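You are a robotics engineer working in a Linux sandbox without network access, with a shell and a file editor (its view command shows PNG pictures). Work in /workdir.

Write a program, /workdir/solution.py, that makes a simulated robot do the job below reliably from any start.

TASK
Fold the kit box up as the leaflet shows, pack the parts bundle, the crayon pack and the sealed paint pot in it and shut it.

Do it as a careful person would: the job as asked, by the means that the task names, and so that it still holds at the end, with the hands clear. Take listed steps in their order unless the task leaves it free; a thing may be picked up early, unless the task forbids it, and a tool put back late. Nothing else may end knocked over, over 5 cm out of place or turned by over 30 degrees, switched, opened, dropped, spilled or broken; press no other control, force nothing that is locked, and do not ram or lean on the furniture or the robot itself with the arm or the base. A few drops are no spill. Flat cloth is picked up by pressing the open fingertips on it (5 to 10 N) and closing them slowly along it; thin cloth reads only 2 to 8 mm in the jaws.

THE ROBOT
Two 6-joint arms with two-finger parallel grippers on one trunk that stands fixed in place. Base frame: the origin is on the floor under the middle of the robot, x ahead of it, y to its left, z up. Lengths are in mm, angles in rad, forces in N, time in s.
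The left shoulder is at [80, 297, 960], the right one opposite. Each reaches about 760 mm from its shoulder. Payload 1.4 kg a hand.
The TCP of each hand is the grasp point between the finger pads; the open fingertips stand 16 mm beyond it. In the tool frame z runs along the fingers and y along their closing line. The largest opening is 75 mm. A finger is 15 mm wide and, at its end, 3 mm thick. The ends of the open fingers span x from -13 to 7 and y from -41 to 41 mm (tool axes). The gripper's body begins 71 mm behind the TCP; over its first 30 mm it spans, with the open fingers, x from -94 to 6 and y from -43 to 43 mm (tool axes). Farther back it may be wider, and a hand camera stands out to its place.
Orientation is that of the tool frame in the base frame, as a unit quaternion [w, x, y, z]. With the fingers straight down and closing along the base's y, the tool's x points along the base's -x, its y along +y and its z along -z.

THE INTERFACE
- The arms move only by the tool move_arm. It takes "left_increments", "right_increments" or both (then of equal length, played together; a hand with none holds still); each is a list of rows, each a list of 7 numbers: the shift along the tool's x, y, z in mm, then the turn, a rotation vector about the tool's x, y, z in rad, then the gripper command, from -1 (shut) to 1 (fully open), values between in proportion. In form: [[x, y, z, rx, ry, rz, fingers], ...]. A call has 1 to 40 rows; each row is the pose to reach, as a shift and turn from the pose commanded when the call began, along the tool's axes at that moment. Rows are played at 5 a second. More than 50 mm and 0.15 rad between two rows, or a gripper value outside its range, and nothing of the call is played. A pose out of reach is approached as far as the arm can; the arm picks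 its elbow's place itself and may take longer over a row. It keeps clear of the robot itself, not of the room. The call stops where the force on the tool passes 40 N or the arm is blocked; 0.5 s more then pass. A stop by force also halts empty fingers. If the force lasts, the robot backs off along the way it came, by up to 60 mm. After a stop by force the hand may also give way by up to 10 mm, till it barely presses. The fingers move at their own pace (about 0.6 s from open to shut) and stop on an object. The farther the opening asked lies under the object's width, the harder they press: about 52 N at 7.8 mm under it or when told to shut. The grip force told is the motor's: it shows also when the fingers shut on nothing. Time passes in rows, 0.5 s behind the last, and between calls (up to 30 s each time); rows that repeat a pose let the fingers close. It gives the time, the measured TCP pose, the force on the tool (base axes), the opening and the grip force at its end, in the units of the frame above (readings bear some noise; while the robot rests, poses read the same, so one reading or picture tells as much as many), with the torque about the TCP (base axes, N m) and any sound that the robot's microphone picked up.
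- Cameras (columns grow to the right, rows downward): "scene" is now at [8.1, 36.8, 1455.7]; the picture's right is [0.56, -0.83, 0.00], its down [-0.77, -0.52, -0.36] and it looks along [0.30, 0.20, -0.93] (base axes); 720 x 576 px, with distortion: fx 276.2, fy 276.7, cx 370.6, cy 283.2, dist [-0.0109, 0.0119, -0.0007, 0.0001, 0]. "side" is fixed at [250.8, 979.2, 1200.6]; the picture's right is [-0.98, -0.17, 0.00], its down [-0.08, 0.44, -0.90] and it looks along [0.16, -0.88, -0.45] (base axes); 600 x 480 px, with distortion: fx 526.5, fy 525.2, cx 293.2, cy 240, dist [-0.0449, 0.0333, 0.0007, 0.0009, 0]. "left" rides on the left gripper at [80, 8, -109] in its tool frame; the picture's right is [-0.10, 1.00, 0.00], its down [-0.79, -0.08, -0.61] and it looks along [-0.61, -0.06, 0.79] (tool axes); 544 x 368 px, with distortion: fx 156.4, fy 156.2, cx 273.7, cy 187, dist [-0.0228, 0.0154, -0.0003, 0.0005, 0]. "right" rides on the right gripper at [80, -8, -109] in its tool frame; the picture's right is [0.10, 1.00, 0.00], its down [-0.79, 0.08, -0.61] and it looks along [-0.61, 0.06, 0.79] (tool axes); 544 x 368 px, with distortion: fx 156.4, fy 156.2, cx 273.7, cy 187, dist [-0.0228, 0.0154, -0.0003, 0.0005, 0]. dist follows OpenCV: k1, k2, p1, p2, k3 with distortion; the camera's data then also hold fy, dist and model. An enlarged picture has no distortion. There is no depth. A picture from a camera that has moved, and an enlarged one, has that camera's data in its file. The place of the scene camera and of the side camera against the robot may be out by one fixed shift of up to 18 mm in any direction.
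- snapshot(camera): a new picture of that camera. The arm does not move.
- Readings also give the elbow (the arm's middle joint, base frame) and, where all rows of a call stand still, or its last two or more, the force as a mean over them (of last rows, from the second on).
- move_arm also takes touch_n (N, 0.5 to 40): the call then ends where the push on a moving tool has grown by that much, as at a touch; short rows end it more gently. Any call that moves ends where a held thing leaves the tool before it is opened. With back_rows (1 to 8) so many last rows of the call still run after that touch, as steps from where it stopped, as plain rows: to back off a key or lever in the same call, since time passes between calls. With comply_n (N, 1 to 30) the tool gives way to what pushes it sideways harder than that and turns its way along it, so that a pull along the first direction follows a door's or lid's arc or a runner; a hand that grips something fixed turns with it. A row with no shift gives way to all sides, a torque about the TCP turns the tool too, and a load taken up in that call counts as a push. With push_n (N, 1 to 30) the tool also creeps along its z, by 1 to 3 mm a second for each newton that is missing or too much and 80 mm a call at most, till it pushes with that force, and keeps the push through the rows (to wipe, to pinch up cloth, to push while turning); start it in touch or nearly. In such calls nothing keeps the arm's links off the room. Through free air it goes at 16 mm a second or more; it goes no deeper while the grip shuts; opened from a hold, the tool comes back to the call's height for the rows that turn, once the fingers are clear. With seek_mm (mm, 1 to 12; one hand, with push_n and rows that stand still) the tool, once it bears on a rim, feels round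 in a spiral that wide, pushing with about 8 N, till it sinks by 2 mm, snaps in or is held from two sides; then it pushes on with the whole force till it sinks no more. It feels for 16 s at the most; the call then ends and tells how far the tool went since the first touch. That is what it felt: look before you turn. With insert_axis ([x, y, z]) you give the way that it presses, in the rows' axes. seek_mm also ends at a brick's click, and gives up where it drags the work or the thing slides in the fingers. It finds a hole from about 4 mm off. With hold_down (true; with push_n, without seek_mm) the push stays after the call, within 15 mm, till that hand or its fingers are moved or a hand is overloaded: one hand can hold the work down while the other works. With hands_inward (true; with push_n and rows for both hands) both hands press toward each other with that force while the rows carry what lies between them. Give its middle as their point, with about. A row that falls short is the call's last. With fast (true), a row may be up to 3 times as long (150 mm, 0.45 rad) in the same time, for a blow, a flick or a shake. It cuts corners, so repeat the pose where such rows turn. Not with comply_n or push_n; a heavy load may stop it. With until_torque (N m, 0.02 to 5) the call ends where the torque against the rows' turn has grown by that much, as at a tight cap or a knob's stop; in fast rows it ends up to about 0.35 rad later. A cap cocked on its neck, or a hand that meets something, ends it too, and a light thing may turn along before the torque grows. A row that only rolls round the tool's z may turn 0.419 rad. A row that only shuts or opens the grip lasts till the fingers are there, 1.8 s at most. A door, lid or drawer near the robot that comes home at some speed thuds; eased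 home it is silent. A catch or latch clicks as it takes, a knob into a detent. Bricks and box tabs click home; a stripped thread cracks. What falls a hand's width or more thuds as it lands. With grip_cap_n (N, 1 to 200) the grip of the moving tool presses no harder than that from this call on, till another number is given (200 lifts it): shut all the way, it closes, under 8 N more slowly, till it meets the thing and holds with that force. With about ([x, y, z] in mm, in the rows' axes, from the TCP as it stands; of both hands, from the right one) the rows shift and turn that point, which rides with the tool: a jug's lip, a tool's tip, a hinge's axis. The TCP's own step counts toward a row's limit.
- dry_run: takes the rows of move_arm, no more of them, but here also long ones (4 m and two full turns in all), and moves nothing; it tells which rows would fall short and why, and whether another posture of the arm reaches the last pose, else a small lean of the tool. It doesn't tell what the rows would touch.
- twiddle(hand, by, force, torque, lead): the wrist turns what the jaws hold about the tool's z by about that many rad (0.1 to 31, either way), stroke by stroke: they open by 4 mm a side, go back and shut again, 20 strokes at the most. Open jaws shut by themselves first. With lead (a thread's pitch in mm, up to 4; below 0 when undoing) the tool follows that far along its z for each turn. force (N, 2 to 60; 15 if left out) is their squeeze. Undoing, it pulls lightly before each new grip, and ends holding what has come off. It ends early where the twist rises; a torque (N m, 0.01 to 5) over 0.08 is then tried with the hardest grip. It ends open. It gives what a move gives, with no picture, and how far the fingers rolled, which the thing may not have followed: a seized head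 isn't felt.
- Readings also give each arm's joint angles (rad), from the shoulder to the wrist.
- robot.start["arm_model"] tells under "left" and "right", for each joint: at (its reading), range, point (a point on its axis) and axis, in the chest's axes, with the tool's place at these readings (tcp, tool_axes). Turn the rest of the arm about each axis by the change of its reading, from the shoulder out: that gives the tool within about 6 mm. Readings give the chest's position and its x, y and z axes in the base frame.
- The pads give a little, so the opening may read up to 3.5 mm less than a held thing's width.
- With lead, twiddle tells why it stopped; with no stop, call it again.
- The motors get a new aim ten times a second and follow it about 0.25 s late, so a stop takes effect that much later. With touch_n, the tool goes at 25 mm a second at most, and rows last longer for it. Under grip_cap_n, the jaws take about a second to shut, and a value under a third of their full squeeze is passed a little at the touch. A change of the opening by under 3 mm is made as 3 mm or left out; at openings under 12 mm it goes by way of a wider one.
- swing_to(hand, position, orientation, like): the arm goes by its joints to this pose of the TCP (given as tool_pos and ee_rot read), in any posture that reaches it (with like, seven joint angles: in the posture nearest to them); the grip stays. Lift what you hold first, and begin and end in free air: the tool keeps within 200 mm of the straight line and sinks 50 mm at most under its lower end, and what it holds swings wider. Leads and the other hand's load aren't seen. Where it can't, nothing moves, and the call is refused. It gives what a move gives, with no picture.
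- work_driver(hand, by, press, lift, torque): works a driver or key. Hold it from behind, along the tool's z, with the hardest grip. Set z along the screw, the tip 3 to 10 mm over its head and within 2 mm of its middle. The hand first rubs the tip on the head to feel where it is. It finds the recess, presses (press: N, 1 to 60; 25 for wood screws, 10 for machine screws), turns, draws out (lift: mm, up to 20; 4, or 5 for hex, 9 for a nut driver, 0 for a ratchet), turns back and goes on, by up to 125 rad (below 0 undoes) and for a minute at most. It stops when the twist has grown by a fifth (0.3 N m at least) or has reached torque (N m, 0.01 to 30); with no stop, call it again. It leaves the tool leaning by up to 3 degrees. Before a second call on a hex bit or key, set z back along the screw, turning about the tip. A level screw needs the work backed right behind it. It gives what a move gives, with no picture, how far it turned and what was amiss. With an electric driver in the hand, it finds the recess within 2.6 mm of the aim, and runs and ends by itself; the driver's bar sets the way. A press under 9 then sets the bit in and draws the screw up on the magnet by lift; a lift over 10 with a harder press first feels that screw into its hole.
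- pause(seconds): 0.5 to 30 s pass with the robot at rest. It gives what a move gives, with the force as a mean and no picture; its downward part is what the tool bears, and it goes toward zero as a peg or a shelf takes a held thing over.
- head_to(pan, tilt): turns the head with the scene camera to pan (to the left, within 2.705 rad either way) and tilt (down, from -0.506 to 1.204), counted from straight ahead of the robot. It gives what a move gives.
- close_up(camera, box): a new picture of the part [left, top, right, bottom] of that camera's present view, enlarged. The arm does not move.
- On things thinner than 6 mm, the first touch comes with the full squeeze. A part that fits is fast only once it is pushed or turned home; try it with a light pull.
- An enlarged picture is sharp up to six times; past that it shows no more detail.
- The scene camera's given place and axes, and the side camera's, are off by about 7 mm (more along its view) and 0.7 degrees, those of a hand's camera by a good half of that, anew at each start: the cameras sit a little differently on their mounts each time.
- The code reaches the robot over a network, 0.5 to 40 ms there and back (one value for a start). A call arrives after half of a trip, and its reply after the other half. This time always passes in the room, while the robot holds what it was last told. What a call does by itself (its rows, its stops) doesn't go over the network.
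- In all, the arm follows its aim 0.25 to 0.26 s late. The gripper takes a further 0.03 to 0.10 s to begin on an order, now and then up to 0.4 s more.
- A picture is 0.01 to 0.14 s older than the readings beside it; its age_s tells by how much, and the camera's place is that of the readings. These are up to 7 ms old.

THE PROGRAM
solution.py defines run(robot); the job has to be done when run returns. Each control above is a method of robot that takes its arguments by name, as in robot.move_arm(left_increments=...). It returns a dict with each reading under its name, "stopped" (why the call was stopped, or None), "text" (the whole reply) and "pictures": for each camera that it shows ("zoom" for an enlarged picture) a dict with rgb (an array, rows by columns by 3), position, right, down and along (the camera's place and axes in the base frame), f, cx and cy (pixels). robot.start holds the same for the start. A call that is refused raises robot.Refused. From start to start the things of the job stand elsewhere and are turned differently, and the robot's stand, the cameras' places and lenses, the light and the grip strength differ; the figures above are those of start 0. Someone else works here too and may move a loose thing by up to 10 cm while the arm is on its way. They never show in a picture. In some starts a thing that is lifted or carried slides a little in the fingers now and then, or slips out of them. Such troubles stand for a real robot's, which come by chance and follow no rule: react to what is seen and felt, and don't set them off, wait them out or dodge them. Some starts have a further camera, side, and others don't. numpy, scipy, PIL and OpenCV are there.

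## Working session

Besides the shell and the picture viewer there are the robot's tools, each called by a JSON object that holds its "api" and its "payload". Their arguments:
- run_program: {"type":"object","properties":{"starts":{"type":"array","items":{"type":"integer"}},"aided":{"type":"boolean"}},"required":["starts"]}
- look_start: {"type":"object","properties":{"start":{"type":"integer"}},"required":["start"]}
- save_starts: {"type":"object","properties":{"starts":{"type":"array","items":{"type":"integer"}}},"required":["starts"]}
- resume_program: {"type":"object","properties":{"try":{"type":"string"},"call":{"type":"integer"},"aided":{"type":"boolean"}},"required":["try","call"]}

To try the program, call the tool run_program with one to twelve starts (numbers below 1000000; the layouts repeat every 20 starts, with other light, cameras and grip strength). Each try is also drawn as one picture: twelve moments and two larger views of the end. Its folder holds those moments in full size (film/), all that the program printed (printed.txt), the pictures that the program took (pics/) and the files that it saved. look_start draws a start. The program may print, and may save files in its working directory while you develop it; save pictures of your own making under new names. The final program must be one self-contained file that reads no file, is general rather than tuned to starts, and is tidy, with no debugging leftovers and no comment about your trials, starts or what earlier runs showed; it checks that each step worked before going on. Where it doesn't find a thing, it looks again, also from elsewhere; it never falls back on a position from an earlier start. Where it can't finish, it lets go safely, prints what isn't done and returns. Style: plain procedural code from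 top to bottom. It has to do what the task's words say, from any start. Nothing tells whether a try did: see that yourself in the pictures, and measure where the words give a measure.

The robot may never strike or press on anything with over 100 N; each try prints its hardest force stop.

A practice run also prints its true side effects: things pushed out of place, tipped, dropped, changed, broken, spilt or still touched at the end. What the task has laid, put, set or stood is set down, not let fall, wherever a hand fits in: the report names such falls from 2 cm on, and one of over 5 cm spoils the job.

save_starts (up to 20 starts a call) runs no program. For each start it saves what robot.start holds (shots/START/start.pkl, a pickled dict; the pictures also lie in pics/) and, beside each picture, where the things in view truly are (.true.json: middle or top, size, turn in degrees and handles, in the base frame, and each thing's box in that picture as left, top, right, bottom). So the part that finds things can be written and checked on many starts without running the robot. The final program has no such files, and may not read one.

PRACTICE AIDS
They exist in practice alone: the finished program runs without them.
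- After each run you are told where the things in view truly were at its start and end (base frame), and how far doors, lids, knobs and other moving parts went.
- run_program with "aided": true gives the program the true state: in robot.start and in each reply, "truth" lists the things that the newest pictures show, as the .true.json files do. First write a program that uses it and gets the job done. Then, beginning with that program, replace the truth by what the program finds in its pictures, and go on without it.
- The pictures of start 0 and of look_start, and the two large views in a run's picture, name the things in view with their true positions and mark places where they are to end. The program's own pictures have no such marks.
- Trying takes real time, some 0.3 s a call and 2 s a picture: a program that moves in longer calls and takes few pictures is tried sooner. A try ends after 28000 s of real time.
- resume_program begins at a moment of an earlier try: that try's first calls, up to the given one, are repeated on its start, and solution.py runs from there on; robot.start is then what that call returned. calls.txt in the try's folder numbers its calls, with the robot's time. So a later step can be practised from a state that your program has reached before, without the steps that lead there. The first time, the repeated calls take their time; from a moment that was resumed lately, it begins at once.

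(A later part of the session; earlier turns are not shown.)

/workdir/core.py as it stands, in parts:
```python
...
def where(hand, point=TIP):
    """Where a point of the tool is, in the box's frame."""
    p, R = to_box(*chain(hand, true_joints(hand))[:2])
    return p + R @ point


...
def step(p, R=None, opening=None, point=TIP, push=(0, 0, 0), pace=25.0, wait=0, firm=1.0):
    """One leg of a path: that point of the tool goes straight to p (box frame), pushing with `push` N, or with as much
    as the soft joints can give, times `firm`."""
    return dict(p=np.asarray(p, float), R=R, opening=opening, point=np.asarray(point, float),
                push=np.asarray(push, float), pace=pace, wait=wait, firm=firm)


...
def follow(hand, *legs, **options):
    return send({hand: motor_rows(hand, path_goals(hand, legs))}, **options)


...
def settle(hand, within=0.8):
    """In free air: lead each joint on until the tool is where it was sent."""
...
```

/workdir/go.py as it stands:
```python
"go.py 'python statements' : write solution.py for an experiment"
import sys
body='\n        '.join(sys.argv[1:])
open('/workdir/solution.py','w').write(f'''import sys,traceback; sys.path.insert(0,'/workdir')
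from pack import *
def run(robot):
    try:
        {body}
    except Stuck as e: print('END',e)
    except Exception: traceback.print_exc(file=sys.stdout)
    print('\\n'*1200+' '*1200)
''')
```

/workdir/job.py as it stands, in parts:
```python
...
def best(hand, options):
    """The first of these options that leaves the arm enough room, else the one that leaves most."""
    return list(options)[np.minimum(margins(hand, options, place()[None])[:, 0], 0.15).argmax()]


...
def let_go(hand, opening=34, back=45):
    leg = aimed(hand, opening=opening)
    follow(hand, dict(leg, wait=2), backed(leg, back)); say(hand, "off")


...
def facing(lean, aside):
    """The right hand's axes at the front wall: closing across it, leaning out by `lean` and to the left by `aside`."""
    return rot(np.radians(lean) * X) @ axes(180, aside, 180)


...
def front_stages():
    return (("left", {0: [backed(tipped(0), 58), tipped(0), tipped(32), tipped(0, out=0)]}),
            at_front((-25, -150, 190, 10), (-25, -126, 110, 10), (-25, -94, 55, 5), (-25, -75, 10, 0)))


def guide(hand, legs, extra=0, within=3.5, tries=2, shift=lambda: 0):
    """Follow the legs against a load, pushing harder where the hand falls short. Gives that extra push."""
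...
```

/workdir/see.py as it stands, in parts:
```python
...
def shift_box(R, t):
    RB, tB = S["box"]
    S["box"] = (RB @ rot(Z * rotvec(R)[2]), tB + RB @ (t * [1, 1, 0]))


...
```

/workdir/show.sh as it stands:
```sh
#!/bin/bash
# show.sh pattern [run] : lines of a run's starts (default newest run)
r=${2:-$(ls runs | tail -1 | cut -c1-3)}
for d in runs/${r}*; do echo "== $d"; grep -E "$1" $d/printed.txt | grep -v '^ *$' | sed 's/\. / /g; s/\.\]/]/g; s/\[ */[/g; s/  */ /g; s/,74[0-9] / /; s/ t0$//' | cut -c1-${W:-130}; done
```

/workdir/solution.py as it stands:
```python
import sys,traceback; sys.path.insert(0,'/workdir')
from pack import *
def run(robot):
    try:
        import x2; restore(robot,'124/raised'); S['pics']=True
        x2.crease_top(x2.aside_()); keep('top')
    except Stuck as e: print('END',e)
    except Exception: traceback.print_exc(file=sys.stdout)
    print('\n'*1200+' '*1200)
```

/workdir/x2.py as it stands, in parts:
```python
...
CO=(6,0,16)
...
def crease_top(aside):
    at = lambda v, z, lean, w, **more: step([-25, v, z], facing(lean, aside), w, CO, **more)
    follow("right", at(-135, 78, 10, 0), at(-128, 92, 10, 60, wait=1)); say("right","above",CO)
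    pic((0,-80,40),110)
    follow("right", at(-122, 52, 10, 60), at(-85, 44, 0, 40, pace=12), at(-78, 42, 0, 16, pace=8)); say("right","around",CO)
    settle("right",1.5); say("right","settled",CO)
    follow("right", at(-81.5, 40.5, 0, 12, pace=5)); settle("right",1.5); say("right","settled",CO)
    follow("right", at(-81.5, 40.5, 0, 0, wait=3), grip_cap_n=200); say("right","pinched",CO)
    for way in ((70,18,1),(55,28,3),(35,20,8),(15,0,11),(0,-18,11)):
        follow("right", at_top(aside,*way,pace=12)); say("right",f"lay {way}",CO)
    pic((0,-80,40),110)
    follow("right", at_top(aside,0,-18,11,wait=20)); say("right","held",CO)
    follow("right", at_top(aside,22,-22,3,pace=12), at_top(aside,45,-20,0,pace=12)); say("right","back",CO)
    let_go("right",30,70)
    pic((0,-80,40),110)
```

```bash
cd /workdir; python3 - <<'EOF'
s=open('x2.py').read()
a=s.index('    at = lambda'); b=s.index('    for way in')
s=s[:a]+'''    at = lambda v, z, lean, w, **more: step([-25, v, z], facing(lean, aside), w, (6, -w / 2, 16), **more)
    follow("right", at(-145, 72, 10, 0), at(-165, 85, 10, 75, wait=1)); say("right","above",CO)
    follow("right", at(-165, 36, 10, 75), at(-110, 40, 0, 75, pace=15), at(-90, 42, 0, 40, pace=8), at(-86, 40.5, 0, 20, pace=5)); say("right","around",CO)
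    settle("right",1.5); say("right","settled",CO)
    follow("right", at(-84, 40.5, 0, 10, pace=5), at(-81.5, 40.5, 0, 0, pace=5, wait=3), grip_cap_n=200); say("right","pinched",CO)
'''+s[b:]
open('x2.py','w').write(s)
EOF
```

```text
(no output)
```

{"api": "resume_program", "payload": {"try": "124_start24", "call": 173, "aided": true}}

```text
start 24: the program ran to its end; ended at 336 s after 16 calls; force stops 0; side effects: kit box right side is still touched; picture: runs/126_start24/film.png
truly, at the start (base frame, mm): kit box middle [431.0, 137.0, 741.0], turned 54.0 degrees; parts bundle middle [594.0, -34.0, 755.0], turned 146.0 degrees; kit box inside top [430.0, 138.0, 743.0], turned 54.0 degrees; crayon pack middle [639.0, 33.0, 755.0], turned 146.0 degrees; sealed paint pot middle [684.0, 99.0, 759.0], turned 146.0 degrees; kit box left front ear middle [446.0, -13.0, 741.0], turned to 0.0 degrees (shut 90.0, open 0.0); kit box left side middle [365.0, 46.0, 741.0], turned to 0.0 degrees (shut 90.0, open 0.0); kit box back wall middle [350.0, 196.0, 741.0], turned to -0.0 degrees (shut 90.0, open 0.0); kit box lid middle [274.0, 253.0, 741.0], turned to 0.0 degrees (shut 90.0, open 0.0); kit box right back ear middle [418.0, 286.0, 741.0], turned to 0.0 degrees (shut 90.0, open 0.0); kit box right lid wing middle [333.0, 337.0, 741.0], turned to 0.0 degrees (shut 90.0, open 0.0); kit box left lid wing middle [211.0, 171.0, 741.0], turned to 0.0 degrees (shut 90.0, open 0.0); kit box left back ear middle [285.0, 105.0, 741.0], turned to 0.0 degrees (shut 90.0, open 0.0); kit box lid flap middle [201.0, 306.0, 741.0], turned to 0.0 degrees (shut 90.0, open 0.0); kit box right side middle [498.0, 228.0, 741.0], turned to 0.0 degrees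 (shut 90.0, open 0.0); kit box front wall middle [512.0, 78.0, 741.0], turned to -0.0 degrees (shut 90.0, open 0.0)
truly, at the end (base frame, mm): kit box middle [408.0, 168.0, 742.0], turned 52.0 degrees; parts bundle middle [596.0, -34.0, 755.0], turned 145.0 degrees; kit box inside top [407.0, 169.0, 743.0], turned 52.0 degrees; crayon pack middle [641.0, 32.0, 755.0], turned 146.0 degrees; sealed paint pot middle [686.0, 98.0, 759.0], turned 146.0 degrees; kit box right back ear middle [388.0, 303.0, 760.0], turned to -2.8 degrees (shut 90.0, open 0.0); kit box right side middle [465.0, 242.0, 760.0], turned to 92.5 degrees (shut 90.0, open 0.0); kit box left front ear middle [427.0, 58.0, 763.0], turned to 79.7 degrees (shut 90.0, open 0.0); kit box back wall middle [329.0, 230.0, 741.0], turned to 0.1 degrees (shut 90.0, open 0.0); kit box left side middle [349.0, 91.0, 760.0], turned to 80.5 degrees (shut 90.0, open 0.0); kit box inner wall middle [506.0, 93.0, 779.0], turned to 45.4 degrees (shut 90.0, open 0.0); kit box wall top middle [502.0, 96.0, 759.0], turned to 13.1 degrees (shut 90.0, open 0.0); kit box front wall middle [486.0, 108.0, 749.0], turned to 24.1 degrees (shut 90.0, open 0.0); kit box right lid wing middle [315.0, 371.0, 742.0], turned to 0.8 degrees (shut 90.0, open 0.0); kit box right front ear middle [514.0, 175.0, 759.0], turned to 88.0 degrees (shut 90.0, open 0.0); kit box lid middle [254.0, 288.0, 742.0], turned to -0.1 degrees (shut 90.0, open 0.0)
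truly, parts that move: kit box left front ear turns from 90 (shut) to 0 (open) degrees: 0 at the start, 0 to 88.9 on the way, 79.7 at the end; kit box left side turns from 90 (shut) to 0 (open) degrees: 0 at the start, 0 to 81.9 on the way, 80.5 at the end; kit box back wall turns from 90 (shut) to 0 (open) degrees: -0 at the start, -0 to 0.9 on the way, 0.1 at the end; kit box lid turns from 90 (shut) to 0 (open) degrees: 0 at the start, -0.1 to 0 on the way, -0.1 at the end; kit box right back ear turns from 90 (shut) to 0 (open) degrees: 0 at the start, -2.9 to 0 on the way, -2.8 at the end; kit box right lid wing turns from 90 (shut) to 0 (open) degrees: 0 at the start, 0 to 0.8 on the way, 0.8 at the end; kit box left lid wing turns from 90 (shut) to 0 (open) degrees: 0 at the start, 0 to 0 on the way, 0 at the end; kit box left back ear turns from 90 (shut) to 0 (open) degrees: 0 at the start, 0 to 0 on the way, 0 at the end
52 t0
KEEP top call 189 t 335.9 LS=80 RS=92 LFE=80 RFE=88 FW=24 WT=13 IW=45 LBE=-10 box 408,168 52
```

```bash
cd /workdir; ./show.sh '.'
```

```text
== runs/126_start24
above r [-25.8 -128.2 91.2] lean [-40 -8] F [5 -2 -1] w74.5 LFE=80 FW=43 WT=1 IW=1 box 409,170 52 t1
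around r [-19.1 -85.8 49.2] lean [-41 2] F [-6 -1 2] w19.9 LFE=88 FW=82 WT=5 IW=4 box 408,170 52
settled r [-22.9 -84 42.7] lean [-40 2] F [5 -3 -2] w19.9 FW=84
pinched r [-23.5 -91 43.1] lean [-40 2] F [-3 -0 0] w2.1 FW=87 WT=3 IW=2 box 408,170 52
lay (70, 18, 1) r [-23.4 -105.8 40 ] lean [-41 -12] F [1 0 0] w2.1 LFE=85 FW=70 box 409,169 52
lay (55, 28, 3) r [-24 -113.3 34.4] lean [-41 -20] F [-7 1 4] w2.1 LFE=82 FW=60 box 409,169 53
lay (35, 20, 8) r [-24.3 -122.5 26.6] lean [-41 -13] F [10 -5 5] w2.1 LFE=80 FW=42 WT=14 IW=15 box 409,169 52
lay (15, 0, 11) r [-25.8 -129.2 10.9] lean [-40 1] F [5 -3 7] w2.1 FW=19 IW=57
lay (0, -18, 11) r [-27.8 -128.2 -3.7] lean [-39 14] F [1 -3 10] w2.1 FW=-0 WT=28 IW=80 box 408,169 52
held r [-27.8 -128.3 -3.7] lean [-39 14] F [1 -2 11] w2.1 
back r [-24.1 -116.5 35.5] lean [-40 17] F [9 -3 -0] w2.1 FW=48 WT=16 IW=48 box 408,168 52
off r [-67.2 -88.2 82 ] lean [-40 15] F [4 -0 -2] w30.1 FW=24 WT=13 IW=45 box 408,168 52
KEEP top call 189 t 335.9 LS=80 RS=92 LFE=80 RFE=88 FW=24 WT=13 IW=45 LBE=-10 box 408,168 52
```

```bash
cd /workdir; cat > x2.py <<'EOF'
from pack import *
CO=(6,0,16)
def aside_(): return best(*front_stages()[1])
def at_top(aside, wall, lean, push=0, opening=0, radius=32, **more):
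    return step([-25, -81.5, CARD / 2] + rot(-np.radians(wall) * X) @ [0, -radius, 0], facing(lean, aside), opening, CO, (0, 0, -push), **more)
def crease_top(aside,z=31,cap=15):
    at = lambda v, z, lean, w, **more: step([-25, v, z], facing(lean, aside), w, (6, -w / 2, 16), **more)
    follow("right", at(-145, 72, 10, 0), at(-165, 85, 10, 75, wait=1)); say("right","above",CO)
    follow("right", at(-165, 32, 10, 75), at(-110, z, 0, 75, pace=15), at(-92, z, 0, 40, pace=8, push=(0,1,-1)), at(-88, z, 0, 20, pace=5, push=(0,1,-1))); say("right","around",CO)
    settle("right",1.5); say("right","settled",CO)
    follow("right", at(-86, z, 0, 10, pace=5), at(-83, z, 0, 0, pace=5, wait=5), grip_cap_n=cap); say("right","pinched",CO)
    shift_box(np.eye(3), (where("right", CO) - [0, -82.5, 0]) * Y)
    for way in ((70,18,0),(50,32,2),(32,20,8),(15,0,12),(0,-22,12)):
        follow("right", at_top(aside,*way,pace=12)); say("right",f"lay {way} g%.0f"%S['reply']['right_grip_force'],CO)
    pic((0,-80,40),110)
    follow("right", at_top(aside,0,-22,12,wait=20)); say("right","held",CO)
    follow("right", at_top(aside,25,-25,3,pace=12), at_top(aside,50,-20,0,pace=12)); say("right","back",CO)
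    let_go("right",30,60)
    pic((0,-80,40),110)
EOF
python3 go.py "import x2; restore(robot,'124/raised'); S['pics']=True" "x2.crease_top(x2.aside_()); keep('top')"
```

```text
(no output)
```

{"api": "resume_program", "payload": {"try": "124_start24", "call": 173, "aided": true}}

```text
start 24: the program ran to its end; ended at 339 s after 16 calls; force stops 0; side effects: kit box right side is still touched; picture: runs/127_start24/film.png
truly, at the start (base frame, mm): kit box middle [431.0, 137.0, 741.0], turned 54.0 degrees; parts bundle middle [594.0, -34.0, 755.0], turned 146.0 degrees; kit box inside top [430.0, 138.0, 743.0], turned 54.0 degrees; crayon pack middle [639.0, 33.0, 755.0], turned 146.0 degrees; sealed paint pot middle [684.0, 99.0, 759.0], turned 146.0 degrees; kit box left front ear middle [446.0, -13.0, 741.0], turned to 0.0 degrees (shut 90.0, open 0.0); kit box left side middle [365.0, 46.0, 741.0], turned to 0.0 degrees (shut 90.0, open 0.0); kit box back wall middle [350.0, 196.0, 741.0], turned to -0.0 degrees (shut 90.0, open 0.0); kit box lid middle [274.0, 253.0, 741.0], turned to 0.0 degrees (shut 90.0, open 0.0); kit box right back ear middle [418.0, 286.0, 741.0], turned to 0.0 degrees (shut 90.0, open 0.0); kit box right lid wing middle [333.0, 337.0, 741.0], turned to 0.0 degrees (shut 90.0, open 0.0); kit box left lid wing middle [211.0, 171.0, 741.0], turned to 0.0 degrees (shut 90.0, open 0.0); kit box left back ear middle [285.0, 105.0, 741.0], turned to 0.0 degrees (shut 90.0, open 0.0); kit box lid flap middle [201.0, 306.0, 741.0], turned to 0.0 degrees (shut 90.0, open 0.0); kit box right side middle [498.0, 228.0, 741.0], turned to 0.0 degrees (shut 90.0, open 0.0); kit box front wall middle [512.0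, 78.0, 741.0], turned to -0.0 degrees (shut 90.0, open 0.0)
truly, at the end (base frame, mm): kit box middle [409.0, 167.0, 742.0], turned 53.0 degrees; parts bundle middle [596.0, -34.0, 755.0], turned 145.0 degrees; kit box inside top [408.0, 168.0, 743.0], turned 53.0 degrees; crayon pack middle [641.0, 32.0, 755.0], turned 146.0 degrees; sealed paint pot middle [686.0, 98.0, 759.0], turned 146.0 degrees; kit box right back ear middle [387.0, 303.0, 760.0], turned to -2.8 degrees (shut 90.0, open 0.0); kit box left front ear middle [429.0, 58.0, 763.0], turned to 79.8 degrees (shut 90.0, open 0.0); kit box right side middle [466.0, 241.0, 760.0], turned to 92.4 degrees (shut 90.0, open 0.0); kit box inner wall middle [502.0, 96.0, 782.0], turned to 1.4 degrees (shut 90.0, open 0.0); kit box back wall middle [329.0, 228.0, 741.0], turned to 0.1 degrees (shut 90.0, open 0.0); kit box wall top middle [501.0, 97.0, 761.0], turned to 59.4 degrees (shut 90.0, open 0.0); kit box left side middle [350.0, 91.0, 760.0], turned to 81.3 degrees (shut 90.0, open 0.0); kit box front wall middle [487.0, 107.0, 749.0], turned to 24.9 degrees (shut 90.0, open 0.0); kit box right lid wing middle [315.0, 370.0, 742.0], turned to 0.8 degrees (shut 90.0, open 0.0); kit box right front ear middle [515.0, 175.0, 759.0], turned to 87.4 degrees (shut 90.0, open 0.0); kit box lid middle [254.0, 286.0, 742.0], turned to -0.1 degrees (shut 90.0, open 0.0)
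truly, parts that move: kit box left front ear turns from 90 (shut) to 0 (open) degrees: 0 at the start, 0 to 88.6 on the way, 79.8 at the end; kit box left side turns from 90 (shut) to 0 (open) degrees: 0 at the start, 0 to 81.9 on the way, 81.3 at the end; kit box back wall turns from 90 (shut) to 0 (open) degrees: -0 at the start, -0 to 0.9 on the way, 0.1 at the end; kit box lid turns from 90 (shut) to 0 (open) degrees: 0 at the start, -0.1 to 0 on the way, -0.1 at the end; kit box right back ear turns from 90 (shut) to 0 (open) degrees: 0 at the start, -2.9 to 0 on the way, -2.8 at the end; kit box right lid wing turns from 90 (shut) to 0 (open) degrees: 0 at the start, 0 to 0.8 on the way, 0.8 at the end; kit box left lid wing turns from 90 (shut) to 0 (open) degrees: 0 at the start, 0 to 0 on the way, 0 at the end; kit box left back ear turns from 90 (shut) to 0 (open) degrees: 0 at the start, 0 to 0 on the way, 0 at the end
7,742 53 t0
KEEP top call 189 t 338.6 LS=81 RS=92 LFE=80 RFE=87 FW=25 WT=59 LBE=-10 box 409,167 53
```

```bash
cd /workdir; ./show.sh '.'
```

```text
== runs/127_start24
above r [-25.8 -128.2 91.2] lean [-40 -8] F [5 -2 -1] w74.5 LFE=80 FW=43 WT=1 IW=1 box 409,170 52 t1
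around r [-22 -82 37] lean [-41 1] F [-4 -1 1] w19.9 LFE=89 FW=86 WT=3 box 408,170 52
settled r [-23 -82.8 31.9] lean [-40 1] F [-3 -2 3] w19.9 
pinched r [-23.9 -91.7 33.8] lean [-40 1] F [-5 -1 0] w2.8 WT=5
lay (70, 18, 0) g23 r [-23.9 -96.3 31.4] lean [-40 -13] F [-7 4 0] w2.4 LFE=84 FW=69 box 409,169 52
lay (50, 32, 2) g23 r [-25.2 -106.2 25.5] lean [-41 -23] F [-7 4 3] w2.4 LFE=81 FW=56 WT=3 box 410,169 53
lay (32, 20, 8) g24 r [-25.2 -104.4 23.1] lean [-40 -16] F [6 -3 6] w2.8 LS=80 WT=12 box 409,168 53
lay (15, 0, 12) g18 r [-25.6 -106.9 19.3] lean [-40 -2] F [2 -1 12] w3.8 FW=47 WT=39 IW=3
lay (0, -22, 12) g14 r [-26.3 -115 -3.5] lean [-40 16] F [3 -1 14] w2.8 LFE=85 FW=2 WT=103 IW=6
held r [-26.3 -115 -3.5] lean [-40 16] F [2 -1 14] w2.8 
back r [-25.1 -108.1 28.8] lean [-40 16] F [-0 -1 -4] w2.8 LFE=80 FW=44 WT=66 IW=2 box 409,168 52
off r [-59.7 -85.5 71.5] lean [-40 15] F [4 -1 -4] w29.7 RFE=87 FW=25 WT=59 box 409,167 53
KEEP top call 189 t 338.6 LS=81 RS=92 LFE=80 RFE=87 FW=25 WT=59 LBE=-10 box 409,167 53
```

```bash
cd /workdir; cat >> x2.py <<'EOF'
def roll2(aside):
    leg = lambda v, z, w, lean, inward=0, down=0, pace=7, **more: step([-25, v, z], facing(lean, aside), w, (6, w / 2 + 3.3, 16), (0, inward, -down), pace=pace, **more)
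    follow("right", leg(-110, 85, 36, 0, pace=25), leg(-145, 75, 36, 20, pace=25), leg(-145, 46, 36, 20, pace=15)); say("right","start",(6,21.3,16))
    for way in ((-100, 48, 36, 20, 2, 0), (-75, 48, 36, 22, 3, 2), (-60, 44, 30, 25, 2, 4)):
        follow("right", leg(*way)); say("right",f"{way}",(6,way[2]/2+3.3,16))
    pic((0,-80,40),110)
    guide("right", [leg(-58, 32, 30, 12, 0, 10), leg(-56, 24, 30, 4, -1, 9), leg(-57, 14, 28, 0, 0, 7), leg(-59, 4, 24, 0, 0, 4)])
    pic((0,-80,40),110)
EOF
python3 go.py "import x2; restore(robot,'127/top'); S['pics']=True" "a=x2.aside_(); x2.roll2(a); keep('rolled'); click_home(a)"
```

```text
(no output)
```

{"api": "resume_program", "payload": {"try": "127_start24", "call": 189, "aided": true}}

```text
start 24: the program ran to its end; ended at 357 s after 15 calls; force stops 0; side effects: kit box inner is still touched; kit box right side is still touched; picture: runs/128_start24/film.png
truly, at the start (base frame, mm): kit box middle [431.0, 137.0, 741.0], turned 54.0 degrees; parts bundle middle [594.0, -34.0, 755.0], turned 146.0 degrees; kit box inside top [430.0, 138.0, 743.0], turned 54.0 degrees; crayon pack middle [639.0, 33.0, 755.0], turned 146.0 degrees; sealed paint pot middle [684.0, 99.0, 759.0], turned 146.0 degrees; kit box left front ear middle [446.0, -13.0, 741.0], turned to 0.0 degrees (shut 90.0, open 0.0); kit box left side middle [365.0, 46.0, 741.0], turned to 0.0 degrees (shut 90.0, open 0.0); kit box back wall middle [350.0, 196.0, 741.0], turned to -0.0 degrees (shut 90.0, open 0.0); kit box lid middle [274.0, 253.0, 741.0], turned to 0.0 degrees (shut 90.0, open 0.0); kit box right back ear middle [418.0, 286.0, 741.0], turned to 0.0 degrees (shut 90.0, open 0.0); kit box right lid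 wing middle [333.0, 337.0, 741.0], turned to 0.0 degrees (shut 90.0, open 0.0); kit box left lid wing middle [211.0, 171.0, 741.0], turned to 0.0 degrees (shut 90.0, open 0.0); kit box left back ear middle [285.0, 105.0, 741.0], turned to 0.0 degrees (shut 90.0, open 0.0); kit box lid flap middle [201.0, 306.0, 741.0], turned to 0.0 degrees (shut 90.0, open 0.0); kit box right side middle [498.0, 228.0, 741.0], turned to 0.0 degrees (shut 90.0, open 0.0); kit box front wall middle [512.0, 78.0, 741.0], turned to -0.0 degrees (shut 90.0, open 0.0)
truly, at the end (base frame, mm): kit box middle [413.0, 168.0, 741.0], turned 54.0 degrees; parts bundle middle [596.0, -34.0, 755.0], turned 145.0 degrees; kit box inside top [411.0, 169.0, 743.0], turned 54.0 degrees; crayon pack middle [641.0, 32.0, 755.0], turned 146.0 degrees; sealed paint pot middle [686.0, 98.0, 759.0], turned 146.0 degrees; kit box inner wall middle [473.0, 124.0, 778.0], turned to 14.9 degrees (shut 90.0, open 0.0); kit box right back ear middle [387.0, 303.0, 760.0], turned to -2.8 degrees (shut 90.0, open 0.0); kit box wall top middle [490.0, 112.0, 775.0], turned to 97.5 degrees (shut 90.0, open 0.0); kit box front wall middle [486.0, 115.0, 758.0], turned to 61.5 degrees (shut 90.0, open 0.0); kit box left front ear middle [433.0, 66.0, 760.0], turned to 94.3 degrees (shut 90.0, open 0.0); kit box right side middle [467.0, 244.0, 760.0], turned to 92.5 degrees (shut 90.0, open 0.0); kit box back wall middle [331.0, 227.0, 741.0], turned to 0.0 degrees (shut 90.0, open 0.0); kit box left side middle [358.0, 92.0, 760.0], turned to 90.3 degrees (shut 90.0, open 0.0); kit box right front ear middle [518.0, 179.0, 759.0], turned to 88.8 degrees (shut 90.0, open 0.0); kit box right lid wing middle [313.0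, 368.0, 742.0], turned to 0.8 degrees (shut 90.0, open 0.0); kit box lid middle [254.0, 282.0, 741.0], turned to -0.0 degrees (shut 90.0, open 0.0)
truly, parts that move: kit box left front ear turns from 90 (shut) to 0 (open) degrees: 0 at the start, 0 to 104.4 on the way, 94.3 at the end; kit box left side turns from 90 (shut) to 0 (open) degrees: 0 at the start, 0 to 90.3 on the way, 90.3 at the end; kit box back wall turns from 90 (shut) to 0 (open) degrees: -0 at the start, -0 to 0.9 on the way, 0 at the end; kit box lid turns from 90 (shut) to 0 (open) degrees: 0 at the start, -0.1 to 0 on the way, -0 at the end; kit box right back ear turns from 90 (shut) to 0 (open) degrees: 0 at the start, -2.9 to 0 on the way, -2.8 at the end; kit box right lid wing turns from 90 (shut) to 0 (open) degrees: 0 at the start, 0 to 0.8 on the way, 0.8 at the end; kit box left lid wing turns from 90 (shut) to 0 (open) degrees: 0 at the start, 0 to 0 on the way, 0 at the end; kit box left back ear turns from 90 (shut) to 0 (open) degrees: 0 at the start, 0 to 0 on the way, 0 at the end
 -0. 13.] w0.0 LFE=94 FW=62 WT=98 IW=15 box 413,168,741 54 t0
END the front wall did not roll over
```

```bash
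cd /workdir; ./show.sh '.'
```

```text
== runs/128_start24
start r [-25.5 -146.1 46 ] lean [-40 -15] F [-4 3 2] w35.7 
(-100, 48, 36, 20, 2, 0) r [-24.6 -94 52.3] lean [-40 -16] F [4 -2 -1] w35.7 FW=45 WT=75
(-75, 48, 36, 22, 3, 2) r [-25.1 -69.6 48.7] lean [-40 -18] F [-2 -0 -0] w35.7 LFE=83 FW=63 WT=87 IW=4 box 409,167 53
(-60, 44, 30, 25, 2, 4) r [-24.4 -65.7 45.4] lean [-40 -18] F [-0 -5 6] w30.1 LFE=87 FW=65
guide [0 7 -3] [0 1 -1] r [-25.1 -65.5 34.9] lean [-40 -8] F [2 -3 10] w30.4 LS=90 LFE=93 FW=63 WT=101 IW=8
guide [-0 7 -3] [0 2 -2] r [-25 -64.6 34.8] lean [-41 -8] F [6 -4 8] w30.4 
guide [-0 7 -10] [0 3 -6] r [-24.7 -63.4 34.4] lean [-41 -2] F [0 -2 12] w29.7 LFE=96 WT=100 IW=11
guide [0 6 -8] [0 4 -9] r [-26.5 -61.6 31.9] lean [-40 -2] F [1 -3 16] w29.7 
guide [0 1 -14] [0 4 -9] r [-26.9 -57.9 27.7] lean [-40 -0] F [-5 -4 24] w26.6 LFE=99 FW=64 WT=95 IW=18
guide [0 0 -15] [0 4 -9] r [-26 -57.3 28.6] lean [-40 -0] F [-5 -4 24] w26.6 LFE=101
guide [0 -1 -24] [0 4 -9] r [-25.3 -57.8 27.7] lean [-40 -1] F [-11 -3 26] w23.1 LFE=103
guide [-0 -1 -25] [0 3 -9] r [-24.3 -57.9 29.2] lean [-40 -1] F [-7 -4 27] w23.1 WT=94 IW=20
KEEP rolled call 203 t 353.1 LS=90 RS=92 LFE=104 RFE=89 FW=66 WT=94 IW=20 LBE=-10 box 409,167 53
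squeezed r [-13.1 -76.9 33.4] lean [-43 -1] F [-8 -0 13] w0.0 LFE=94 FW=62 WT=98 IW=15 box 413,168 54
END the front wall did not roll over
```

```bash
cd /workdir; cat >> x2.py <<'EOF'
def roll2(aside):
    leg = lambda v, z, w, lean, inward=0, down=0, pace=7, **more: step([-25, v, z], facing(lean, aside), w, (6, w / 2 + 3.3, 16), (0, inward, -down), pace=pace, **more)
    follow("right", leg(-110, 85, 36, 0, pace=25), leg(-145, 75, 36, 22, pace=25), leg(-145, 46, 36, 22, pace=15)); say("right","start",(6,21.3,16))
    follow("right", leg(-105, 46, 36, 24, 2, 0), leg(-75, 46, 36, 26, 4, 2)); say("right","swept",(6,21.3,16))
    guide("right", [leg(-58, 43, 34, 26, 7, 3), leg(-51, 41, 33, 26, 8, 4)])
    pic((0,-80,40),110)
    guide("right", [leg(-52, 30, 31, 20, 5, 10), leg(-54, 20, 29, 12, 2, 9), leg(-57, 12, 27, 4, 0, 7), leg(-59, 4, 24, 0, 0, 4)])
    pic((0,-80,40),110)
EOF
```

```text
(no output)
```

{"api": "resume_program", "payload": {"try": "127_start24", "call": 189, "aided": true}}

```text
start 24: the program ran to its end; ended at 376 s after 33 calls; force stops 0; side effects: kit box right side is still touched; picture: runs/129_start24/film.png
truly, at the start (base frame, mm): kit box middle [431.0, 137.0, 741.0], turned 54.0 degrees; parts bundle middle [594.0, -34.0, 755.0], turned 146.0 degrees; kit box inside top [430.0, 138.0, 743.0], turned 54.0 degrees; crayon pack middle [639.0, 33.0, 755.0], turned 146.0 degrees; sealed paint pot middle [684.0, 99.0, 759.0], turned 146.0 degrees; kit box left front ear middle [446.0, -13.0, 741.0], turned to 0.0 degrees (shut 90.0, open 0.0); kit box left side middle [365.0, 46.0, 741.0], turned to 0.0 degrees (shut 90.0, open 0.0); kit box back wall middle [350.0, 196.0, 741.0], turned to -0.0 degrees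 (shut 90.0, open 0.0); kit box lid middle [274.0, 253.0, 741.0], turned to 0.0 degrees (shut 90.0, open 0.0); kit box right back ear middle [418.0, 286.0, 741.0], turned to 0.0 degrees (shut 90.0, open 0.0); kit box right lid wing middle [333.0, 337.0, 741.0], turned to 0.0 degrees (shut 90.0, open 0.0); kit box left lid wing middle [211.0, 171.0, 741.0], turned to 0.0 degrees (shut 90.0, open 0.0); kit box left back ear middle [285.0, 105.0, 741.0], turned to 0.0 degrees (shut 90.0, open 0.0); kit box lid flap middle [201.0, 306.0, 741.0], turned to 0.0 degrees (shut 90.0, open 0.0); kit box right side middle [498.0, 228.0, 741.0], turned to 0.0 degrees (shut 90.0, open 0.0); kit box front wall middle [512.0, 78.0, 741.0], turned to -0.0 degrees (shut 90.0, open 0.0)
truly, at the end (base frame, mm): kit box middle [415.0, 170.0, 743.0], turned 54.0 degrees; parts bundle middle [596.0, -34.0, 755.0], turned 145.0 degrees; kit box inside top [413.0, 171.0, 744.0], turned 54.0 degrees; crayon pack middle [641.0, 32.0, 755.0], turned 146.0 degrees; sealed paint pot middle [686.0, 98.0, 759.0], turned 146.0 degrees; kit box right back ear middle [391.0, 305.0, 763.0], turned to -2.8 degrees (shut 90.0, open 0.0); kit box wall top middle [478.0, 123.0, 780.0], turned to 70.7 degrees (shut 90.0, open 0.0); kit box left front ear middle [435.0, 65.0, 761.0], turned to 89.4 degrees (shut 90.0, open 0.0); kit box inner wall middle [475.0, 126.0, 763.0], turned to 105.3 degrees (shut 90.0, open 0.0); kit box front wall middle [481.0, 121.0, 760.0], turned to 89.3 degrees (shut 90.0, open 0.0); kit box right side middle [471.0, 245.0, 762.0], turned to 91.5 degrees (shut 90.0, open 0.0); kit box left side middle [359.0, 94.0, 761.0], turned to 87.5 degrees (shut 90.0, open 0.0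); kit box back wall middle [334.0, 230.0, 744.0], turned to -0.8 degrees (shut 90.0, open 0.0); kit box right front ear middle [520.0, 180.0, 760.0], turned to 89.5 degrees (shut 90.0, open 0.0); kit box right lid wing middle [317.0, 371.0, 744.0], turned to 0.8 degrees (shut 90.0, open 0.0); kit box lid middle [258.0, 286.0, 744.0], turned to -0.2 degrees (shut 90.0, open 0.0)
truly, parts that move: kit box left front ear turns from 90 (shut) to 0 (open) degrees: 0 at the start, 0 to 106.9 on the way, 89.4 at the end; kit box left side turns from 90 (shut) to 0 (open) degrees: 0 at the start, 0 to 90.1 on the way, 87.5 at the end; kit box back wall turns from 90 (shut) to 0 (open) degrees: -0 at the start, -0.8 to 0.7 on the way, -0.8 at the end; kit box lid turns from 90 (shut) to 0 (open) degrees: 0 at the start, -0.2 to 0 on the way, -0.2 at the end; kit box right back ear turns from 90 (shut) to 0 (open) degrees: 0 at the start, -2.8 to 0 on the way, -2.8 at the end; kit box right lid wing turns from 90 (shut) to 0 (open) degrees: 0 at the start, 0 to 0.8 on the way, 0.8 at the end; kit box left lid wing turns from 90 (shut) to 0 (open) degrees: 0 at the start, 0 to 0 on the way, 0 at the end; kit box left back ear turns from 90 (shut) to 0 (open) degrees: 0 at the start, 0 to 0 on the way, 0 at the end
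END stopped in row 4 (right hand): the arm was blocked; the commanded pose is now the measured one
```

```bash
cd /workdir; ./show.sh '.'
```

```text
== runs/129_start24
start r [-25 -145.4 44.8] lean [-40 -17] F [-3 2 2] w35.7 
swept r [-25 -67.9 46.8] lean [-40 -20] F [7 -4 -1] w35.7 LFE=88 FW=70 WT=86 IW=3 box 409,167 53
guide [0 -10 -4] [0 -1 -0] r [-26.6 -48.5 46.9] lean [-40 -21] F [3 -6 1] w33.2 LFE=106 RFE=90 FW=89 WT=73 box 408,167 52
guide [0 -9 -4] [0 -2 -1] r [-26.7 -48.9 46.6] lean [-40 -21] F [-1 -5 3] w33.2 
guide [0 -4 -4] [0 -2 -2] r [-26.3 -47.3 44.6] lean [-40 -21] F [2 -8 3] w33.2 LS=82 IW=6
guide [0 -3 -4] [0 -3 -2] r [-26.1 -47.9 44.5] lean [-40 -21] F [3 -7 5] w33.2 
guide [0 -4 -5] [0 -0 -1] r [-27.2 -47.7 35.2] lean [-40 -17] F [1 -6 11] w30.8 LS=85 WT=75 IW=18
guide [0 -4 -4] [0 -1 -2] r [-28 -48.2 34 ] lean [-40 -16] F [0 -5 10] w30.8 
guide [0 -3 -9] [0 -1 -5] r [-26.6 -50.8 28.8] lean [-40 -10] F [3 -2 10] w30.4 LS=89 IW=32
guide [0 -4 13] [0 -2 -0] r [-38 -50.1 6.7] lean [-37 -9] F [3 -0 8] w28.3 LFE=89 WT=98 IW=45
 ! stopped in row 3 (right hand): the held thing left the tool; the commanded []
guide [0 -0 13] [0 -2 5] r [-38.8 -56.7 -1.3] lean [-37 -3] F [7 -1 3] w25.9 IW=56 box 408,167 53
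guide [0 1 10] [0 -2 9] r [-37.5 -57.9 1.6] lean [-38 -2] F [-0 -0 -2] w25.9 box 409,167 53
guide [0 4 1] [0 -1 9] r [-30.6 -62.6 3.3] lean [-39 -0] F [-3 0 0] w24.5 IW=58 box 414,168 54 t1
guide [0 4 -0] [0 -1 9] r [-30.2 -62.8 4.2] lean [-39 -0] F [-3 1 0] w24.8 box 415,168 54 t1
KEEP rolled call 207 t 357.6 LS=90 RS=92 LFE=89 RFE=90 FW=88 WT=98 IW=58 LBE=-10 box 415,168 54
 ! stopped in row 10 (right hand): the held thing left the tool; the commanded []
squeezed r [-30.5 -80.6 0 ] lean [-39 -1] F [-3 -0 4] w8.4 LS=88 WT=70 IW=110 box 413,170 54
wall r [-29.9 -79 1.6] lean [-39 -0] F [-1 -2 -1] w8.4 BW=-1 box 413,171 53 t1
on top r [-23.7 -78.2 39 ] lean [-40 0] F [-0 -0 2] w0.0 IW=106 box 414,170 53 t1
press 9 r [-27.3 -76.7 34.3] lean [-40 -0] F [1 0 7] w0.0 box 414,170 54 t1
 ! stopped in row 4 (right hand): the arm was blocked; the commanded pose is n []
END stopped in row 4 (right hand): the arm was blocked; the commanded pose is now the measured one
```

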